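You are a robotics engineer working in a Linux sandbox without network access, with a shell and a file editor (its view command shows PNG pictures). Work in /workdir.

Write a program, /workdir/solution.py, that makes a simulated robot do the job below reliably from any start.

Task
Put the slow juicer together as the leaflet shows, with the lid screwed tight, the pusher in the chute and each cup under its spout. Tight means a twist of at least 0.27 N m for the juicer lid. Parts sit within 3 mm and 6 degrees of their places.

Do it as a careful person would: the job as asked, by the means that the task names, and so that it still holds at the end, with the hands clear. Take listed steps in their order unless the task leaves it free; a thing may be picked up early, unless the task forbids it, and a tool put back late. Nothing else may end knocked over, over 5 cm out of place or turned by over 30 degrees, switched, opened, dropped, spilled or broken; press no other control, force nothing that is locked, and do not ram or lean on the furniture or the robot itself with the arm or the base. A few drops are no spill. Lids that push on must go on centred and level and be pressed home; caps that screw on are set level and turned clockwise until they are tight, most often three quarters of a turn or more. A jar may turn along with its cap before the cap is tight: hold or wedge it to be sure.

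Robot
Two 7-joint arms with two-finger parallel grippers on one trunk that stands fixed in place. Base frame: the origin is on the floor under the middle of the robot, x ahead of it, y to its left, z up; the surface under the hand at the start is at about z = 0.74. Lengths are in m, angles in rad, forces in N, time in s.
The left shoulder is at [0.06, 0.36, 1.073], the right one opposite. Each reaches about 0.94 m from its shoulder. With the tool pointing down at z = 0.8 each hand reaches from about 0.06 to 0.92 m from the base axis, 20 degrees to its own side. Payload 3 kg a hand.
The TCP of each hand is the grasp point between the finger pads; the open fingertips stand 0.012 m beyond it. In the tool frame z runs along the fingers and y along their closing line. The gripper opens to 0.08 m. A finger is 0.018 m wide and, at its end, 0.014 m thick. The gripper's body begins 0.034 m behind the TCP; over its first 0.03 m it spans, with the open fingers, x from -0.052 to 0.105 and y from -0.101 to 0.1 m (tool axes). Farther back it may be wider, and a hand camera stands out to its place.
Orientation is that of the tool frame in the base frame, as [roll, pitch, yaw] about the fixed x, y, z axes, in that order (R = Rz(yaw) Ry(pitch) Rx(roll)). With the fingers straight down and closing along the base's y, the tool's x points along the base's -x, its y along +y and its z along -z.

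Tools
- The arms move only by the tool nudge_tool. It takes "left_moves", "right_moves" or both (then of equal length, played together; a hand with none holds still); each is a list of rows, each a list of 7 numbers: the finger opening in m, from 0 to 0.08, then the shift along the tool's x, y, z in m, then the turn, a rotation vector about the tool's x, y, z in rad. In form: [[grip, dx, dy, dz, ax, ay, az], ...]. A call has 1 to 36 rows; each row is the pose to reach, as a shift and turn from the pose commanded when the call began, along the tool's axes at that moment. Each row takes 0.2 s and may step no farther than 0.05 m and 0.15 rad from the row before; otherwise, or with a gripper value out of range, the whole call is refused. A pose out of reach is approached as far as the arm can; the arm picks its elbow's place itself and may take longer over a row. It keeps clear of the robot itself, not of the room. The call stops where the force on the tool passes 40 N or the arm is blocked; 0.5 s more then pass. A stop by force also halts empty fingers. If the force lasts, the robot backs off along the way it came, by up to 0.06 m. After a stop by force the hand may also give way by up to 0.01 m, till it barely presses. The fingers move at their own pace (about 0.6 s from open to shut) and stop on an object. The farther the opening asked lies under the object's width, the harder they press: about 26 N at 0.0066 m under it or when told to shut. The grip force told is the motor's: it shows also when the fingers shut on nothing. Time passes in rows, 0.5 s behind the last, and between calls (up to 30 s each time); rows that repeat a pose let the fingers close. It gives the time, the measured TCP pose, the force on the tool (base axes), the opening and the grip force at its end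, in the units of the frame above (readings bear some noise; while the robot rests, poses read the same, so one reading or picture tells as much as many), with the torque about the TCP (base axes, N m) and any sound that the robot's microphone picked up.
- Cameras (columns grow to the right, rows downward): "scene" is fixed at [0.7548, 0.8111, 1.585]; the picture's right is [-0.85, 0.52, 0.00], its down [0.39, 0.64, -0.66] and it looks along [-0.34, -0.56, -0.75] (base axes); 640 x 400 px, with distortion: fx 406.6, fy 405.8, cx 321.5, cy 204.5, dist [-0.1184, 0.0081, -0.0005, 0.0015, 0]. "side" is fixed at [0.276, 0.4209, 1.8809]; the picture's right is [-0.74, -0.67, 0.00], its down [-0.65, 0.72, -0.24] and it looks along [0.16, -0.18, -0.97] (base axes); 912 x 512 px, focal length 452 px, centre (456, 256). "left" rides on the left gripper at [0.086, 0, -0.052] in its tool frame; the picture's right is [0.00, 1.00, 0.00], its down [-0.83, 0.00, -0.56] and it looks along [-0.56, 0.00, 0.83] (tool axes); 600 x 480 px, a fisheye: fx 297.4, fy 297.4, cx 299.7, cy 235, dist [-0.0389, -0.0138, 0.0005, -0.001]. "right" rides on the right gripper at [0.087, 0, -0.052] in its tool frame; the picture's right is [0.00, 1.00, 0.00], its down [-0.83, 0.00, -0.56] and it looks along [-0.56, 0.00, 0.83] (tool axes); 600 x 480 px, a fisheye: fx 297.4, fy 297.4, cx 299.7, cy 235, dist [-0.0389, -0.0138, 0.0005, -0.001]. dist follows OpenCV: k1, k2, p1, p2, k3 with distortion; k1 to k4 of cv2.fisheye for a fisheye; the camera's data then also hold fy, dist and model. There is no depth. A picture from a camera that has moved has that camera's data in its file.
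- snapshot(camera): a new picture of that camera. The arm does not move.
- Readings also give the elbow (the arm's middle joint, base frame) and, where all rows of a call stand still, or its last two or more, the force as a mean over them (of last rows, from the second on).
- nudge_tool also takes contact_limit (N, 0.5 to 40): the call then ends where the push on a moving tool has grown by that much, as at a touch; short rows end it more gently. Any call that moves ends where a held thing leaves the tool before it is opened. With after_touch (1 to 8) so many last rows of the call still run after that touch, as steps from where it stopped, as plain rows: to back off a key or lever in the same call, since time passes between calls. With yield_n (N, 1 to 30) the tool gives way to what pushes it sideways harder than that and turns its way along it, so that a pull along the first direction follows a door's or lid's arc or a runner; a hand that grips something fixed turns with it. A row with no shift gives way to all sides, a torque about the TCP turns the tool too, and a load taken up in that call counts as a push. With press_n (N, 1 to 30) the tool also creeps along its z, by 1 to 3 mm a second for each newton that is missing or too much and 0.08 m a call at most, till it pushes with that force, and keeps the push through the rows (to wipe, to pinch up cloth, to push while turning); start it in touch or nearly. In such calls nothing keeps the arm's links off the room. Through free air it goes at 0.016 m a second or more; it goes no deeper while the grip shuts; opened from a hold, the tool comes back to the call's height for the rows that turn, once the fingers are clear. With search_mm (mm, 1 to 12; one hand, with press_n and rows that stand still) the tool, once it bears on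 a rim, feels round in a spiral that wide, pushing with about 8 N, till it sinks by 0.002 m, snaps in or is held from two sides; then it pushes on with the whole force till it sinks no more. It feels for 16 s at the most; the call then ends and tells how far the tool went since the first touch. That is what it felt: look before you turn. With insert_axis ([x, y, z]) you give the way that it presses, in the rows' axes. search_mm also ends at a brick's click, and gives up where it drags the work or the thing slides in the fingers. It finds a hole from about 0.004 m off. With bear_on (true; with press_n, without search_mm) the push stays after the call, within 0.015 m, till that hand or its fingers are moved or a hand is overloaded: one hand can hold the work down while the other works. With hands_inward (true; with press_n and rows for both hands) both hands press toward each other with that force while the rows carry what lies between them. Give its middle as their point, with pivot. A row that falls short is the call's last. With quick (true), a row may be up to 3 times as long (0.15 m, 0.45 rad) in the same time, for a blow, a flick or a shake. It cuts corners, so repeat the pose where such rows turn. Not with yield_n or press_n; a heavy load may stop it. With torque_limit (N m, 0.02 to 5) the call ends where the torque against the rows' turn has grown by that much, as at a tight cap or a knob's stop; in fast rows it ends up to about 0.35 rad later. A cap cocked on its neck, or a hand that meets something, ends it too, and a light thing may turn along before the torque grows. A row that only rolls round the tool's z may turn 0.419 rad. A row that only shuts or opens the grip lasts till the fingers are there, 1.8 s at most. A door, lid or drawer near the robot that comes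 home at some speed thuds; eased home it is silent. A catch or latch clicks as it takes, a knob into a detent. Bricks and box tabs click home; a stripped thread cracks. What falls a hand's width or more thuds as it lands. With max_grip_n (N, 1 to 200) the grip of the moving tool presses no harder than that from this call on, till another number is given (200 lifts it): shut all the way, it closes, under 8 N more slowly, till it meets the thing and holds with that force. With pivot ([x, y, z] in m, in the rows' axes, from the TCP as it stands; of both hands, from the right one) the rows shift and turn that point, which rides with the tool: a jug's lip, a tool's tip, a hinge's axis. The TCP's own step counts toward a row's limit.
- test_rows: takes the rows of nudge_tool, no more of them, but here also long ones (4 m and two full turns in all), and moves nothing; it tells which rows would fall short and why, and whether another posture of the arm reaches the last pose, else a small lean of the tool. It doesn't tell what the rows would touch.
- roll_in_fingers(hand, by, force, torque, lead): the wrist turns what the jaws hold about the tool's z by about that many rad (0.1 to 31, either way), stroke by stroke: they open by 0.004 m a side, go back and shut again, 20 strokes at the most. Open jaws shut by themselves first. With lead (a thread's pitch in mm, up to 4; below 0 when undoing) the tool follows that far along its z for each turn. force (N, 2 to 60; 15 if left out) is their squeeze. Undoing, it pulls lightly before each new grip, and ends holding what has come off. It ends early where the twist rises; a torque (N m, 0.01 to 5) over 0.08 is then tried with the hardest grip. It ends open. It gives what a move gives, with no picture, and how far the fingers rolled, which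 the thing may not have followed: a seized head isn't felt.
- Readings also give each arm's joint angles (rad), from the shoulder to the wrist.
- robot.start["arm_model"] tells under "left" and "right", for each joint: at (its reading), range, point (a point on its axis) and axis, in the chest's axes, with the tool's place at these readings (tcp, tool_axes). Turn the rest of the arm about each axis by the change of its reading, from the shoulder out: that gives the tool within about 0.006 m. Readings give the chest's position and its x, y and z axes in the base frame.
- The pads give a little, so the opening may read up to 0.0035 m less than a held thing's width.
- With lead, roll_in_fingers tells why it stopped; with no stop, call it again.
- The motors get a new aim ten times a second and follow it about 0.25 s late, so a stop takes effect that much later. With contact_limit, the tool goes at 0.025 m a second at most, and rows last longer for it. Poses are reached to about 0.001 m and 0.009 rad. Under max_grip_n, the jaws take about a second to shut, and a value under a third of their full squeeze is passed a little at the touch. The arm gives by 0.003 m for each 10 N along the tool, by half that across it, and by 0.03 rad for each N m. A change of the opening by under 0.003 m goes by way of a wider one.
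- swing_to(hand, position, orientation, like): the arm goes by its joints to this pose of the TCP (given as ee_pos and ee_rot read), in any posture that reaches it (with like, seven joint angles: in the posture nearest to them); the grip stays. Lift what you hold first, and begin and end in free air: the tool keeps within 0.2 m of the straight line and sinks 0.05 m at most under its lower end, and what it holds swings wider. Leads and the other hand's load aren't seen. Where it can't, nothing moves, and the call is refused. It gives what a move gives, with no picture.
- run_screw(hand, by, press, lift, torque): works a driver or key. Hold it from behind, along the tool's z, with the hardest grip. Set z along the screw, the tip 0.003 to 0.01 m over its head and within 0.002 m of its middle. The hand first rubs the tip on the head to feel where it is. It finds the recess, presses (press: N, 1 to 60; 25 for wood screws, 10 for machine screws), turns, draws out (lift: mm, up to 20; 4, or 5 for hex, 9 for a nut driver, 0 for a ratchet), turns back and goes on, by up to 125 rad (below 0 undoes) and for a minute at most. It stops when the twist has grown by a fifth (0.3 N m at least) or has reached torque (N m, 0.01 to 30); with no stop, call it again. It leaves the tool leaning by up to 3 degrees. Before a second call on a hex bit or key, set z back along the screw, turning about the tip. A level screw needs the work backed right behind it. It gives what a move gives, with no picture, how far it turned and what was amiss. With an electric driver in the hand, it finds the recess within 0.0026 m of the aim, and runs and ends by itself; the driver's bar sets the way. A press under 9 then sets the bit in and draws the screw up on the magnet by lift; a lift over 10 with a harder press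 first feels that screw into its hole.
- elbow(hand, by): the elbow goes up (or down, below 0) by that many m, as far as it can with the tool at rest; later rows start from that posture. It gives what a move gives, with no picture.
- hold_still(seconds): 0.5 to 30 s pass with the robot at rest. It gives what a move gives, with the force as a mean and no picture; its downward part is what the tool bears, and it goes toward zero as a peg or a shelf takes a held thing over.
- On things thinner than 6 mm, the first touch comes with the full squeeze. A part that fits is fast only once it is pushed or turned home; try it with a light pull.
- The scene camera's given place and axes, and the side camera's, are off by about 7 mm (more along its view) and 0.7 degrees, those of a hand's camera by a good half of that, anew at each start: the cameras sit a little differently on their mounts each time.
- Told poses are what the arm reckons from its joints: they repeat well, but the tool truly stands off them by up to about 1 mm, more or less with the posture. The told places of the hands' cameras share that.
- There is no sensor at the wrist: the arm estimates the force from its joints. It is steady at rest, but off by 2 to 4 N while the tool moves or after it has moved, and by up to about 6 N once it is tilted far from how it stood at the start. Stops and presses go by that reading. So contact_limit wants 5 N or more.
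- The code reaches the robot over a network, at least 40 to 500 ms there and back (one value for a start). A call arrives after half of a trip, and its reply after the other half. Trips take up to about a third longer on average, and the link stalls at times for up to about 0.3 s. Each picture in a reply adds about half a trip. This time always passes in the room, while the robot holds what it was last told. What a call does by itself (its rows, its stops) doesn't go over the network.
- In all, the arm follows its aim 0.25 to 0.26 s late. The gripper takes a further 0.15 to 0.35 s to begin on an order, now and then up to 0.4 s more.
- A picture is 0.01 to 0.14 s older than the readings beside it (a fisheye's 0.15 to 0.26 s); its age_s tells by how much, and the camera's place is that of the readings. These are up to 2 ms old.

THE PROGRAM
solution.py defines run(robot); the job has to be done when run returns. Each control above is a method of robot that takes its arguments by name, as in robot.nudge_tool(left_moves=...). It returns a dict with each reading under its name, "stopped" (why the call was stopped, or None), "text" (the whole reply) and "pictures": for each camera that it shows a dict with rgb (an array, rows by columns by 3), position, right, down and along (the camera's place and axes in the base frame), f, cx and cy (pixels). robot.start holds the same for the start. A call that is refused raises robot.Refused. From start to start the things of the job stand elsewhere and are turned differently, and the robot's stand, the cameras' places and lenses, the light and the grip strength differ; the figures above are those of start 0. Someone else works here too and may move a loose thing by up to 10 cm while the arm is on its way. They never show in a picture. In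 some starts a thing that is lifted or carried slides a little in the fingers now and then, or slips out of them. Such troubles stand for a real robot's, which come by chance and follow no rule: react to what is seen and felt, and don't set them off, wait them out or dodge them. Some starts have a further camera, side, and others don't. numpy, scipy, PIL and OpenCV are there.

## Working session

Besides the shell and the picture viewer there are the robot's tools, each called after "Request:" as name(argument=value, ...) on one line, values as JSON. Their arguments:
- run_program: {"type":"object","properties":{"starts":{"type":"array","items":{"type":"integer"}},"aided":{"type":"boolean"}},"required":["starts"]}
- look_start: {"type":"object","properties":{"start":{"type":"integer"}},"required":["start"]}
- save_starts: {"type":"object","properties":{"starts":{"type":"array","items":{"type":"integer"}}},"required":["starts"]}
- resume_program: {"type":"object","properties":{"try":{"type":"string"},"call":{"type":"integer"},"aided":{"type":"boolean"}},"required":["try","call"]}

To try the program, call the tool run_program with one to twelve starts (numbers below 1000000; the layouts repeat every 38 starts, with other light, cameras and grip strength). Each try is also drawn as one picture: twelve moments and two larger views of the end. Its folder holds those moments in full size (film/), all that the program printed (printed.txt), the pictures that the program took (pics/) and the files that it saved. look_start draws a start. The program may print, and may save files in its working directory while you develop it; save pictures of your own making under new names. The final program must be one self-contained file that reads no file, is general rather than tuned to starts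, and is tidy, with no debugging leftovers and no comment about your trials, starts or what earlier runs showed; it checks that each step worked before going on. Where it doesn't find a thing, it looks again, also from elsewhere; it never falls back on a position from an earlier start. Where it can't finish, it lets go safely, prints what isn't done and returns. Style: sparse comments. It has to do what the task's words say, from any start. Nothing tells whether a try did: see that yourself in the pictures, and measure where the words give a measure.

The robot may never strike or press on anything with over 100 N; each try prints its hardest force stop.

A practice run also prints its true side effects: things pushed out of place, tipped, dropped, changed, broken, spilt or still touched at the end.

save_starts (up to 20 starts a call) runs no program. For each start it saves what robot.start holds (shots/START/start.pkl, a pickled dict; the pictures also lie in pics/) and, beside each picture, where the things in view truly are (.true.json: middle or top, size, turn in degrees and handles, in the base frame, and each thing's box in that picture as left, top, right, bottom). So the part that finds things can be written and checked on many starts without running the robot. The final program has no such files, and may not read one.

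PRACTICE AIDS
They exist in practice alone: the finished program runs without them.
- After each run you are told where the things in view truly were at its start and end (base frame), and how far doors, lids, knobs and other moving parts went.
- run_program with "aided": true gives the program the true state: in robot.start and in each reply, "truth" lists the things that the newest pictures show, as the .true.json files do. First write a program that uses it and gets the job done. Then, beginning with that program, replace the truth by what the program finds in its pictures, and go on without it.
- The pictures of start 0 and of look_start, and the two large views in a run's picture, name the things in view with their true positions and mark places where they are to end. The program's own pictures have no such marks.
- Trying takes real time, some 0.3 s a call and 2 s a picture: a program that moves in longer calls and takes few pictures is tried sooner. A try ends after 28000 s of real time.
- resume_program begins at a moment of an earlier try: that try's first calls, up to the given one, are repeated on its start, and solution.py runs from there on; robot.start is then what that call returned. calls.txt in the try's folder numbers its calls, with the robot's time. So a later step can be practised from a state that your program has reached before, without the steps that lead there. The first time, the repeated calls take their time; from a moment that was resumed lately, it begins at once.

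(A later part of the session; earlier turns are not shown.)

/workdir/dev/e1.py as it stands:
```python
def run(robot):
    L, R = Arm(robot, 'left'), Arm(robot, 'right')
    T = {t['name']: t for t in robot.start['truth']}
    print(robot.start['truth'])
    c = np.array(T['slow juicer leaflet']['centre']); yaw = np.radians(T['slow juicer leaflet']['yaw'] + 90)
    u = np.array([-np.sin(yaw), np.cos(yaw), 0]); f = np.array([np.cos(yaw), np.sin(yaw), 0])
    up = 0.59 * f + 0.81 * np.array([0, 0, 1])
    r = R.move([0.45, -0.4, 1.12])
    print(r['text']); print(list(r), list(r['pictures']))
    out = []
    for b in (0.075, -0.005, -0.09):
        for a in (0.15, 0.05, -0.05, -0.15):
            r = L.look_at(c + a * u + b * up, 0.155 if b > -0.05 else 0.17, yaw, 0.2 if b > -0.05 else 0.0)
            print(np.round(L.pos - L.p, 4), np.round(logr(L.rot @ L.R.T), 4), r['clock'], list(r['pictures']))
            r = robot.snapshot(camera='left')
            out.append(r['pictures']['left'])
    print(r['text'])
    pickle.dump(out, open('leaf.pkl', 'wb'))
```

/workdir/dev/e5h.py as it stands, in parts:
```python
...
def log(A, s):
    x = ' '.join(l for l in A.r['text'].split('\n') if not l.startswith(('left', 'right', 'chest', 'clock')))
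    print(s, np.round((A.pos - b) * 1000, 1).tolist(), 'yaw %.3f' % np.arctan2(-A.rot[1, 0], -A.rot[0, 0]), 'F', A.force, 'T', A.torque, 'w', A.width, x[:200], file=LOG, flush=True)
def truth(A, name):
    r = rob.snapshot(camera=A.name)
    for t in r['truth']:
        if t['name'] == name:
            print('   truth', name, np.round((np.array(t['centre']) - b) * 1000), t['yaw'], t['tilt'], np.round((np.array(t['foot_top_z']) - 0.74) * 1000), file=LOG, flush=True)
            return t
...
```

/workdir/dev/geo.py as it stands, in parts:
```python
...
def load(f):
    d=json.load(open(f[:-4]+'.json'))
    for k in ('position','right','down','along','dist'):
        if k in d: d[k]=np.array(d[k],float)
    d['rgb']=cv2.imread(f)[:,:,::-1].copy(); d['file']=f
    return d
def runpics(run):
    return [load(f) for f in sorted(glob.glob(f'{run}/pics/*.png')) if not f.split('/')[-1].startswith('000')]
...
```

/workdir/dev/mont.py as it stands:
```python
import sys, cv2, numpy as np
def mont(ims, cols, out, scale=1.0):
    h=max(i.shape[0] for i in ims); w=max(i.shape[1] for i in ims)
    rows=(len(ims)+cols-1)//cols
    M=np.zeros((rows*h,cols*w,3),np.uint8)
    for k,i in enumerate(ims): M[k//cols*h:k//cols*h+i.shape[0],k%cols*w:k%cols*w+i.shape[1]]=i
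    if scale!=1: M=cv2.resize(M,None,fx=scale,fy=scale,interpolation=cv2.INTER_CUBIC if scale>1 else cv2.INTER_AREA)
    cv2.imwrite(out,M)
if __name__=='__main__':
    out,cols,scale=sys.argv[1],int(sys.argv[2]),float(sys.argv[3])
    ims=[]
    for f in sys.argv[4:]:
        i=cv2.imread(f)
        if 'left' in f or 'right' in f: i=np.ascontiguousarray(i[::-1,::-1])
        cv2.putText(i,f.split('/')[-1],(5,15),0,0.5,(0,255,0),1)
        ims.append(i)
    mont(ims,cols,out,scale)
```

```bash
mkdir -p /workdir/src; cd /workdir; cat > src/a_head.py <<'EOF'
"""Assembles the slow juicer: cups, bowl, seal, cage, sieve, auger, lid, pusher.

The hand cameras find each part by fitting its outline; the same fit measures how a part lies in the fingers.
"""
import cv2
import numpy as np
from scipy.spatial.transform import Rotation

MM = 0.001
TABLE = 0.74
BOARD = 0.011
UP = np.array([0.0, 0.0, 1.0])
DOWN = np.diag([-1.0, 1.0, -1.0])


# ---------------------------------------------------------------- geometry

def turn(vector):
    return cv2.Rodrigues(np.array(vector, float))[0]


def turn_of(R):
    return Rotation.from_matrix(R).as_rotvec()


def unit(v):
    return v / (np.linalg.norm(v, axis=-1, keepdims=True) + 1e-12)


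def wrap(angle, period=2 * np.pi):
    return (angle + period / 2) % period - period / 2


def frame(p=(0, 0, 0), R=np.eye(3)):
    T = np.eye(4)
    T[:3, :3], T[:3, 3] = R, p
    return T


def inverse(T):
    return frame(-T[:3, :3].T @ T[:3, 3], T[:3, :3].T)


def apply(T, points):
    return points @ T[:3, :3].T + T[:3, 3]


def spin(angle):
    return frame(R=turn([0, 0, angle]))


def raised(T, height):
    return frame(T[:3, 3] + UP * height, T[:3, :3])


def along(T, distance):
    return frame(T[:3, 3] + T[:3, 2] * distance, T[:3, :3])


def tilt_of(T):
    return np.arccos(np.clip(T[2, 2], -1, 1))


def pointing(yaw, pitch=0.0):
    return turn([0, 0, yaw]) @ turn([0, -pitch, 0]) @ DOWN


def between(A, B, t):
    R = A[:3, :3] @ turn(t * turn_of(A[:3, :3].T @ B[:3, :3]))
    return frame(A[:3, 3] + t * (B[:3, 3] - A[:3, 3]), R)


def box_corners(box):
    return np.array(np.meshgrid(*np.reshape(box, (3, 2)))).reshape(3, -1).T


EOF
cat > src/b_shape.py <<'EOF'
# ---------------------------------------------------------------- shapes

class Shape:
    """Turned profiles [(r, z), ...] and boxes (x0, x1, y0, y1, z0, z1), in mm, standing on z = 0."""

    def __init__(self, profiles=(), boxes=(), rings=(), clear=False, pitch=3.0):
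        self.profiles = [np.array(p, float) * MM for p in profiles]
        self.boxes = [np.reshape(b, (3, 2)) * MM for b in boxes]
        self.clear, self.pitch = clear, pitch * MM
        self.radius = max([p[:, 0].max() for p in self.profiles], default=0.0)
        self.height = max([p[:, 1].max() for p in self.profiles] + [b[2, 1] for b in self.boxes])
        self.middle = UP * self.height / 2
        self.walls, creases = [], []
        filled = np.zeros((640, 320), np.uint8)
        for p in self.profiles:
            cv2.fillPoly(filled, [np.int32(np.round(p * 2000 + [0, 160]))], 1)
            step = np.roll(p, -1, 0) - p
            normals = unit(np.c_[step[:, 1], -step[:, 0]])
            for k in np.flatnonzero(p[:, 0] > 0):
                self.walls.append((p[k], step[k], normals[k]))
                creases.append(self._circle(*p[k], normals[k - 1], normals[k]))
        for y, r, z in rings:
            creases.append(self._circle(r * MM, z * MM, [0, 1], [0, -1]) + np.r_[0, y * MM, np.zeros(10)])
        creases += [line for box in self.boxes for line in self._box_lines(box)]
        self.creases = np.vstack(creases)
        outside, inside = (cv2.distanceTransform(m, cv2.DIST_L2, 5) for m in (1 - filled, filled))
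        self.field = np.minimum(outside - inside, 400) / 2000

    def _circle(self, r, z, first, second):
        a = np.linspace(0, 2 * np.pi, int(2 * np.pi * r / self.pitch) + 6, endpoint=False)[:, None]
        out = np.hstack([np.cos(a), np.sin(a), 0 * a])
        return np.hstack([out * r + UP * z, np.cross(UP, out)] + [out * n[0] + UP * n[1] for n in (first, second)])

    def _box_lines(self, box):
        for k in range(3):
            i, j = (k + 1) % 3, (k + 2) % 3
            for a, b in ((0, 0), (0, 1), (1, 0), (1, 1)):
                line = np.zeros((max(1, int(np.ptp(box[k]) / self.pitch)), 12))
                line[:, k] = box[k, 0] + np.ptp(box[k]) * (np.arange(len(line)) + 0.5) / len(line)
                line[:, [i, j, 3 + k, 6 + i, 9 + j]] = box[i, a], box[j, b], 1, 2 * a - 1, 2 * b - 1
                yield line

    def distance(self, points):
        r, z = np.hypot(points[..., 0], points[..., 1]), points[..., 2]
        d = self.field[np.clip(z * 2000 + 160.5, 0, 639).astype(int), np.minimum(r * 2000 + 0.5, 319).astype(int)]
        for box in self.boxes:
            over = np.maximum(box[:, 0] - points, points - box[:, 1])
            d = np.minimum(d, np.linalg.norm(np.maximum(over, 0), axis=-1) + np.minimum(over.max(-1), 0))
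        return d

    def outline(self, eye):
        """Points, tangents and weights of the edges that show from this place."""
        points, tangents, first, second = np.split(self.creases, 4, 1)
        facing = [((eye - points) * n).sum(1) > 0 for n in (first, second)]
        weights = np.where(facing[0] != facing[1], 1.0, 0.35 * (facing[0] | self.clear))
        for start, step, (nr, nz) in self.walls:
            count = int(np.linalg.norm(step) / self.pitch)
            cos = (nr * start[0] + nz * (start[1] - eye[2])) / (nr * np.hypot(*eye[:2]) + 1e-12)
            for side in (-1, 1) if count and abs(cos) < 0.97 else ():
                a = np.arctan2(eye[1], eye[0]) + side * np.arccos(cos)
                plane = np.array([[np.cos(a), np.sin(a), 0], UP])
                line = (start + step * (np.arange(count)[:, None] + 0.5) / count) @ plane
                points, weights = np.vstack([points, line]), np.r_[weights, np.ones(count)]
                tangents = np.vstack([tangents, np.tile(unit(step @ plane), (count, 1))])
        points, tangents, weights = (v[weights > 0] for v in (points, tangents, weights))
        if self.clear:
            return points, tangents, weights
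        reach = 0.002 * 1.14 ** np.arange(34)
        sight = points[:, None] + unit(eye - points)[:, None] * reach[:, None]
        shows = self.distance(sight).min(1) > -0.0007
        return points[shows], tangents[shows], weights[shows]


EOF
cat > src/c_view.py <<'EOF'
# ---------------------------------------------------------------- pictures

def finger_boxes(opening):
    for side in (-1, 1):
        for x, y0, y1, z0, z1 in ((9, 0, 14, -5, 12), (10, 7, 20, -14, -5), (10.5, 9, 26, -34, -14)):
            y = sorted(side * (opening / 2 + v * MM) for v in (y0, y1))
            yield np.array([-x * MM, x * MM, *y, z0 * MM, z1 * MM])


class View:
    """A hand camera's picture. The mount is the camera's true pose in its told frame."""

    def __init__(self, picture, tool, opening, mount):
        self.told = frame(picture['position'], np.array([picture[k] for k in ('right', 'down', 'along')]).T)
        self.f, self.centre = picture['f'], np.array([picture['cx'], picture['cy']])
        self.lens, self.tool, self.opening = picture['dist'], tool, opening
        rgb = cv2.GaussianBlur(np.float32(picture['rgb']), (0, 0), 0.7)
        self.colour = np.log(rgb + 12)
        level = cv2.GaussianBlur(rgb, (0, 0), 3) + 30
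        mix = np.float32([[1 / 3, 1 / 3, 1 / 3], [1, 0, -1], [0.5, -1, 0.5]]).T
        self.slopes = [cv2.Scharr(rgb, -1, *d) / (32 * level) @ mix for d in ((1, 0), (0, 1))]
        self.lit = np.zeros(rgb.shape[:2], np.uint8)
        cv2.circle(self.lit, np.int32(self.centre), int(self.f * 0.98), 1, -1)
        self.noise = 0.012 + 1.2 * np.median(np.linalg.norm(self.slopes[0], axis=2)[self.lit > 0])
        self.mount(mount)

    def mount(self, mount):
        self.pose = self.told @ mount
        self.place, self.inward = self.pose[:3, 3], inverse(self.pose)
        hand = np.zeros_like(self.lit)
        for box in finger_boxes(self.opening):
            cv2.fillConvexPoly(hand, cv2.convexHull(np.int32(self.project(apply(self.tool, box_corners(box))))), 1)
        body = np.linspace([-0.02, -0.104, -0.034], [-0.02, 0.104, -0.034], 20)
        edge = self.project(apply(self.tool, body))
        cv2.fillPoly(hand, [np.int32(np.vstack([edge, edge[[-1, 0]] + [0, 999]]))], 1)
        free = self.lit & (1 - hand)
        self.free = cv2.erode(free, np.ones((5, 5), np.uint8), borderValue=0, borderType=cv2.BORDER_CONSTANT)

    def project(self, points):
        q = apply(self.inward, points)
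        r = np.hypot(q[..., 0], q[..., 1]) + 1e-9
        a = np.arctan2(r, q[..., 2])
        k, s = self.lens, np.minimum(a * a, 1.7)
        return self.centre + q[..., :2] * (self.f * a * (1 + s * (k[0] + s * (k[1] + s * (k[2] + s * k[3])))) / r)[..., None]

    def pick(self, image, uv):
        u, v = (np.clip(uv[..., k] + 0.5, 0, image.shape[1 - k] - 1).astype(int) for k in (0, 1))
        return image[v, u]

    def sees(self, points):
        return self.pick(self.free, self.project(points)) > 0

    def edges(self, shape, pose):
        points, tangents, weights = shape.outline(apply(inverse(pose), self.place))
        keep = self.sees(apply(pose, points))
        return points[keep], tangents[keep], weights[keep]

    def match(self, points, tangents, spread):
        """For each edge point: the way across it (pixels per metre), the offset of the picture's edge, and its support."""
        ray = points - self.place
        across, scale = unit(np.cross(ray, tangents)), self.f / np.linalg.norm(ray, axis=1, keepdims=True)
        uv, shifted, ahead = self.project(np.stack([points, points + across / scale, points + tangents * 1e-4]))
        t = unit(ahead - uv)
        n = np.c_[-t[:, 1], t[:, 0]]
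        n *= ((shifted - uv) * n).sum(1, keepdims=True)
        step = max(0.5, spread / 5)
        s = np.arange(-13, 14) * step
        line = np.float32(uv[:, None] + s[:, None] * n[:, None])
        gx, gy = (cv2.remap(g, line[..., 0], line[..., 1], cv2.INTER_LINEAR) for g in self.slopes)
        tx, ty = np.float32(t.T[:, :, None, None])
        strong, stray = np.linalg.norm(gy * tx - gx * ty, axis=2), np.linalg.norm(gx * tx + gy * ty, axis=2)
        a, b, c = strong[:, :-2], strong[:, 1:-1], strong[:, 2:]
        offset = s[1:-1] + step * 0.5 * (a - c) / np.minimum(a - 2 * b + c, -1e-9)
        power = (np.maximum(b - 1.5 * stray[:, 1:-1], 0) * ((b >= a) & (b > c))) ** 2
        offset = np.where(power > 0, offset, 0)
        weight = power / (power + self.noise ** 2) * np.exp(-0.5 * (offset / spread) ** 2)
        return across * scale, (weight * offset).sum(1) / (weight.sum(1) + 1e-9), weight.max(1)


def nudged(T, step):
    return frame(T[:3, 3] + step[:3], turn(step[3:]) @ T[:3, :3])


def normal_equations(view, edges, pose, spread, pivots):
    points, tangents, weights = edges
    points = apply(pose, points)
    across, offset, support = view.match(points, tangents @ pose[:3, :3].T, spread)
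    J = np.hstack([np.hstack([across, np.cross(points - pivot, across)]) for pivot in pivots])
    weighted = J * (weights * support / (support + 0.15) / (4 + spread ** 2))[:, None]
    return weighted.T @ J, weighted.T @ offset


def fit(shape, pose, views, spreads=(5, 4, 3, 2, 1.5, 1, 1), freedom=(0.02,) * 3 + (0.3,) * 3, axes=np.eye(3)):
    """Moves the shape onto the pictures' edges; freedom says how far it may shift and turn along the axes."""
    basis = np.kron(np.eye(2), axes)
    stiffness = basis @ np.diag(np.array(freedom) ** -2.0) @ basis.T
    centred, gone = pose @ frame(shape.middle), np.zeros(6)
    for k, spread in enumerate(spreads):
        if k % 3 == 0:
            edges = [view.edges(shape, pose) for view in views]
        H, b = stiffness.copy(), -stiffness @ gone
        for view, e in zip(views, edges):
            if len(e[0]):
                dH, db = normal_equations(view, e, pose, spread, [centred[:3, 3]])
                H, b = H + dH, b + db
        step = 1.3 * np.linalg.solve(H, b)
        centred, gone = nudged(centred, step), gone + step
        pose = centred @ frame(-shape.middle)
    return pose


def support(shape, pose, views):
    """The share of the shape's edges that the pictures confirm."""
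    found, total = 0.0, 8.0
    for view in views:
        points, tangents, weights = view.edges(shape, pose)
        if len(points):
            found += weights @ view.match(apply(pose, points), tangents @ pose[:3, :3].T, 1.0)[2]
            total += weights.sum()
    return found / total


def calibrate(shape, pose, views, spreads=(8, 8, 7, 6, 5, 4, 4, 3, 3, 2, 2, 1.5, 1.5, 1, 1, 1, 0.8, 0.8)):
    """Finds the camera's mount and the pose of a standing shape together."""
    stiffness = np.diag(np.array([0.02, 0.02, 0.0004, 0.001, 0.001, 0.1] + [0.005] * 3 + [0.008] * 3) ** -2.0)
    mount, gone = np.eye(4), np.zeros(12)
    for spread in spreads:
        H, b = stiffness.copy(), -stiffness @ gone
        for view in views:
            view.mount(mount)
            dH, db = normal_equations(view, view.edges(shape, pose), pose, spread, [pose[:3, 3], view.place])
            basis = np.kron(np.diag([1, 1, 0, 0]), np.eye(3)) - np.kron(np.diag([0, 0, 1, 1]), view.told[:3, :3])
            H, b = H + basis.T @ dH @ basis, b + basis.T @ db
        step = 1.3 * np.linalg.solve(H, b)
        pose, mount, gone = nudged(pose, step[:6]), nudged(mount, step[6:]), gone + step
    for view in views:
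        view.mount(mount)
    return pose, mount


EOF
cat > dev/util.py <<'EOF'
import sys, glob, pickle, json, time
sys.path.insert(0,'/workdir/dev')
from geo import load, runpics
from mont import mont
def src(*names):
    return '\n'.join(open(f).read() for n in names for f in sorted(glob.glob(f'/workdir/src/{n}*.py')))
exec(src('a','b','c'))
# camera in the tool frame, from the start readings
def cam_in_tool(side,start):
    s=pickle.load(open(f'/workdir/shots/{start}/start.pkl','rb')); p=s['pictures'][side]
    T=frame(s[side+'_ee_pos'],Rotation.from_euler('xyz',s[side+'_ee_rot']).as_matrix())
    return inverse(T)@frame(p['position'],np.array([p[k] for k in ('right','down','along')]).T)
def mkview(pic,start,opening=0.08,mount=np.eye(4)):
    side='left' if 'left' in pic['file'] else 'right'
    told=frame(pic['position'],np.array([pic[k] for k in ('right','down','along')]).T)
    v=View(pic,told@inverse(cam_in_tool(side,start)),opening,mount); v.pic=pic; v.side=side
    return v
def overlay(v,items,size=470,pad=10,whole=False):
    es=[(v.project(apply(T,e[0])),e[2]) for S,T in items for e in [v.edges(S,T)]]
    uv=np.vstack([e[0] for e in es]); w=np.concatenate([e[1] for e in es])
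    if whole or len(uv)==0: lo=np.zeros(2); k=size/600; sz=(size,int(size*0.8))
    else: lo=uv.min(0)-pad; k=size/(uv.max(0)+pad-lo).max(); sz=(size,size)
    rgb=np.float32(v.pic['rgb'])*(0.6+0.4*v.free[...,None])
    im=cv2.warpAffine(rgb,np.array([[k,0,-k*lo[0]],[0,k,-k*lo[1]]]),sz,flags=cv2.INTER_CUBIC); im=(255*(np.clip(im,0,255)/255.)**0.75).astype(np.uint8)[:,:,::-1].copy()
    for u,ww in zip((uv-lo)*k,w): cv2.circle(im,(int(round(u[0]*8)),int(round(u[1]*8))),6,(0,255,0) if ww>0.5 else (255,120,0),-1,cv2.LINE_AA,3)
    return np.ascontiguousarray(im[::-1,::-1])
def vec(T): return np.round(np.r_[T[:3,3],turn_of(T[:3,:3])]*1000,1)
np.set_printoptions(suppress=True,linewidth=200,precision=3)
EOF
cat > dev/t_cal.py <<'EOF'
from util import *
def base(p): return Shape([[(0,p['pz']),(p['B'],p['pz']),(p['B2'],p['m']),(p['T0'],p['a']),(p['T'],p['a']),(p['T'],p['b']),(p['t'],p['b']),(p['t'],p['a']),(p['s'],p['a']),(p['s'],p['sz']),(p['s2'],137),(0,137)]],[(-p['px'],p['px'],-p['py'],p['py'],0,p['pz'])],[(s*p['cy'],p['cr'],p['cz']) for s in (-1,1)])
p0=dict(pz=8,B=61,B2=60,m=50,T0=55.9,T=56,t=51.5,a=105,b=112,s=6.3,sz=133,s2=4,px=64,py=128,cy=94,cr=29.7,cz=8)
def sets():
    out=[]
    for st in (0,1,6,9,10,13):
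        P=runpics(f'runs/004_start{st}'); T={t['name']:t for t in pickle.load(open(f'runs/004_start{st}/truth.pkl','rb'))}
        b=np.array([*T['slow juicer base']['centre'][:2],0.74])
        for side in ('left','right'):
            V=[mkview(p,st) for p in P if side in p['file']][:9]
            out.append((st,side,b,V,T))
    return out
if __name__=='__main__':
    S=base(p0); ims=[]
    for st,side,b,V,T in sets():
        t=time.time(); pose,mount=calibrate(S,frame(b),V[2:])
        print(st,side,vec(frame(-b)@pose),vec(mount),'%.2f'%support(S,pose,V[2:]),'noise %.3f'%V[4].noise,'%.1fs'%(time.time()-t))
        if st in (0,6,10): ims+=[overlay(V[k],[(S,pose)]) for k in ((3,6) if side=='left' else (4,5))]
    mont(ims,4,'v/a.png')
EOF
python3 dev/t_cal.py
```

```text
0 left [-1.6 -0.1 -0.4  0.6  0.8 -1.6] [ -0.2  -4.5  -5.6 -12.6   3.4   2.8] 0.59 noise 0.022 1.0s
0 right [-0.8  0.5 -0.1  0.4  1.3  0.2] [  2.2   3.3  -0.1 -17.8   1.5  -3. ] 0.61 noise 0.025 1.1s
1 left [ 1.1 -0.6 -0.4  1.1  1.8  2.6] [ -4.3  -3.5 -12.4  -2.7  11.1  -7.2] 0.65 noise 0.022 1.1s
1 right [ 1.1 -1.   0.2  0.1  0.5  4.3] [ 4.4 -4.6 -4.4 -7.2 -4.2 -5.4] 0.59 noise 0.023 1.1s
6 left [-0.7 -0.9 -0.1  1.4  1.7 -1.7] [ -0.9  -4.9  -2.5 -14.5   4.8   0.6] 0.64 noise 0.022 1.1s
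6 right [-1.2 -1.1  0.1 -0.5  1.3  0.5] [  2.3  -2.1   1.8 -10.3   1.2  -8.6] 0.62 noise 0.024 1.1s
9 left [-0.8 -1.   0.3  0.5  0.8 -1. ] [-3.4 -2.8  5.1 -7.7  6.6  7.1] 0.59 noise 0.024 1.1s
9 right [-1.1 -0.6  0.  -1.   0.3  2.6] [  2.3  -2.6   2.3 -10.7  -7.3  -6.2] 0.63 noise 0.024 1.1s
10 left [ 0.1 -1.  -0.   1.1  1.  -3. ] [ 2.3 -2.1 -3.4 -4.1  3.   3.5] 0.65 noise 0.022 1.1s
10 right [-1.2  0.  -0.   0.2  1.2  6.6] [ -3.8  -2.   -3.4  -3.    0.5 -12.5] 0.66 noise 0.024 1.1s
13 left [ 1.   0.9 -0.5  0.5  1.  -0. ] [ -1.6  -5.6  -2.8 -16.8   0.1   3.7] 0.65 noise 0.022 1.2s
13 right [ 1.   0.1 -0.5 -0.5  1.2  2.4] [ 1.1  1.2  0.9 -1.6  1.   2.7] 0.65 noise 0.023 1.2s
```

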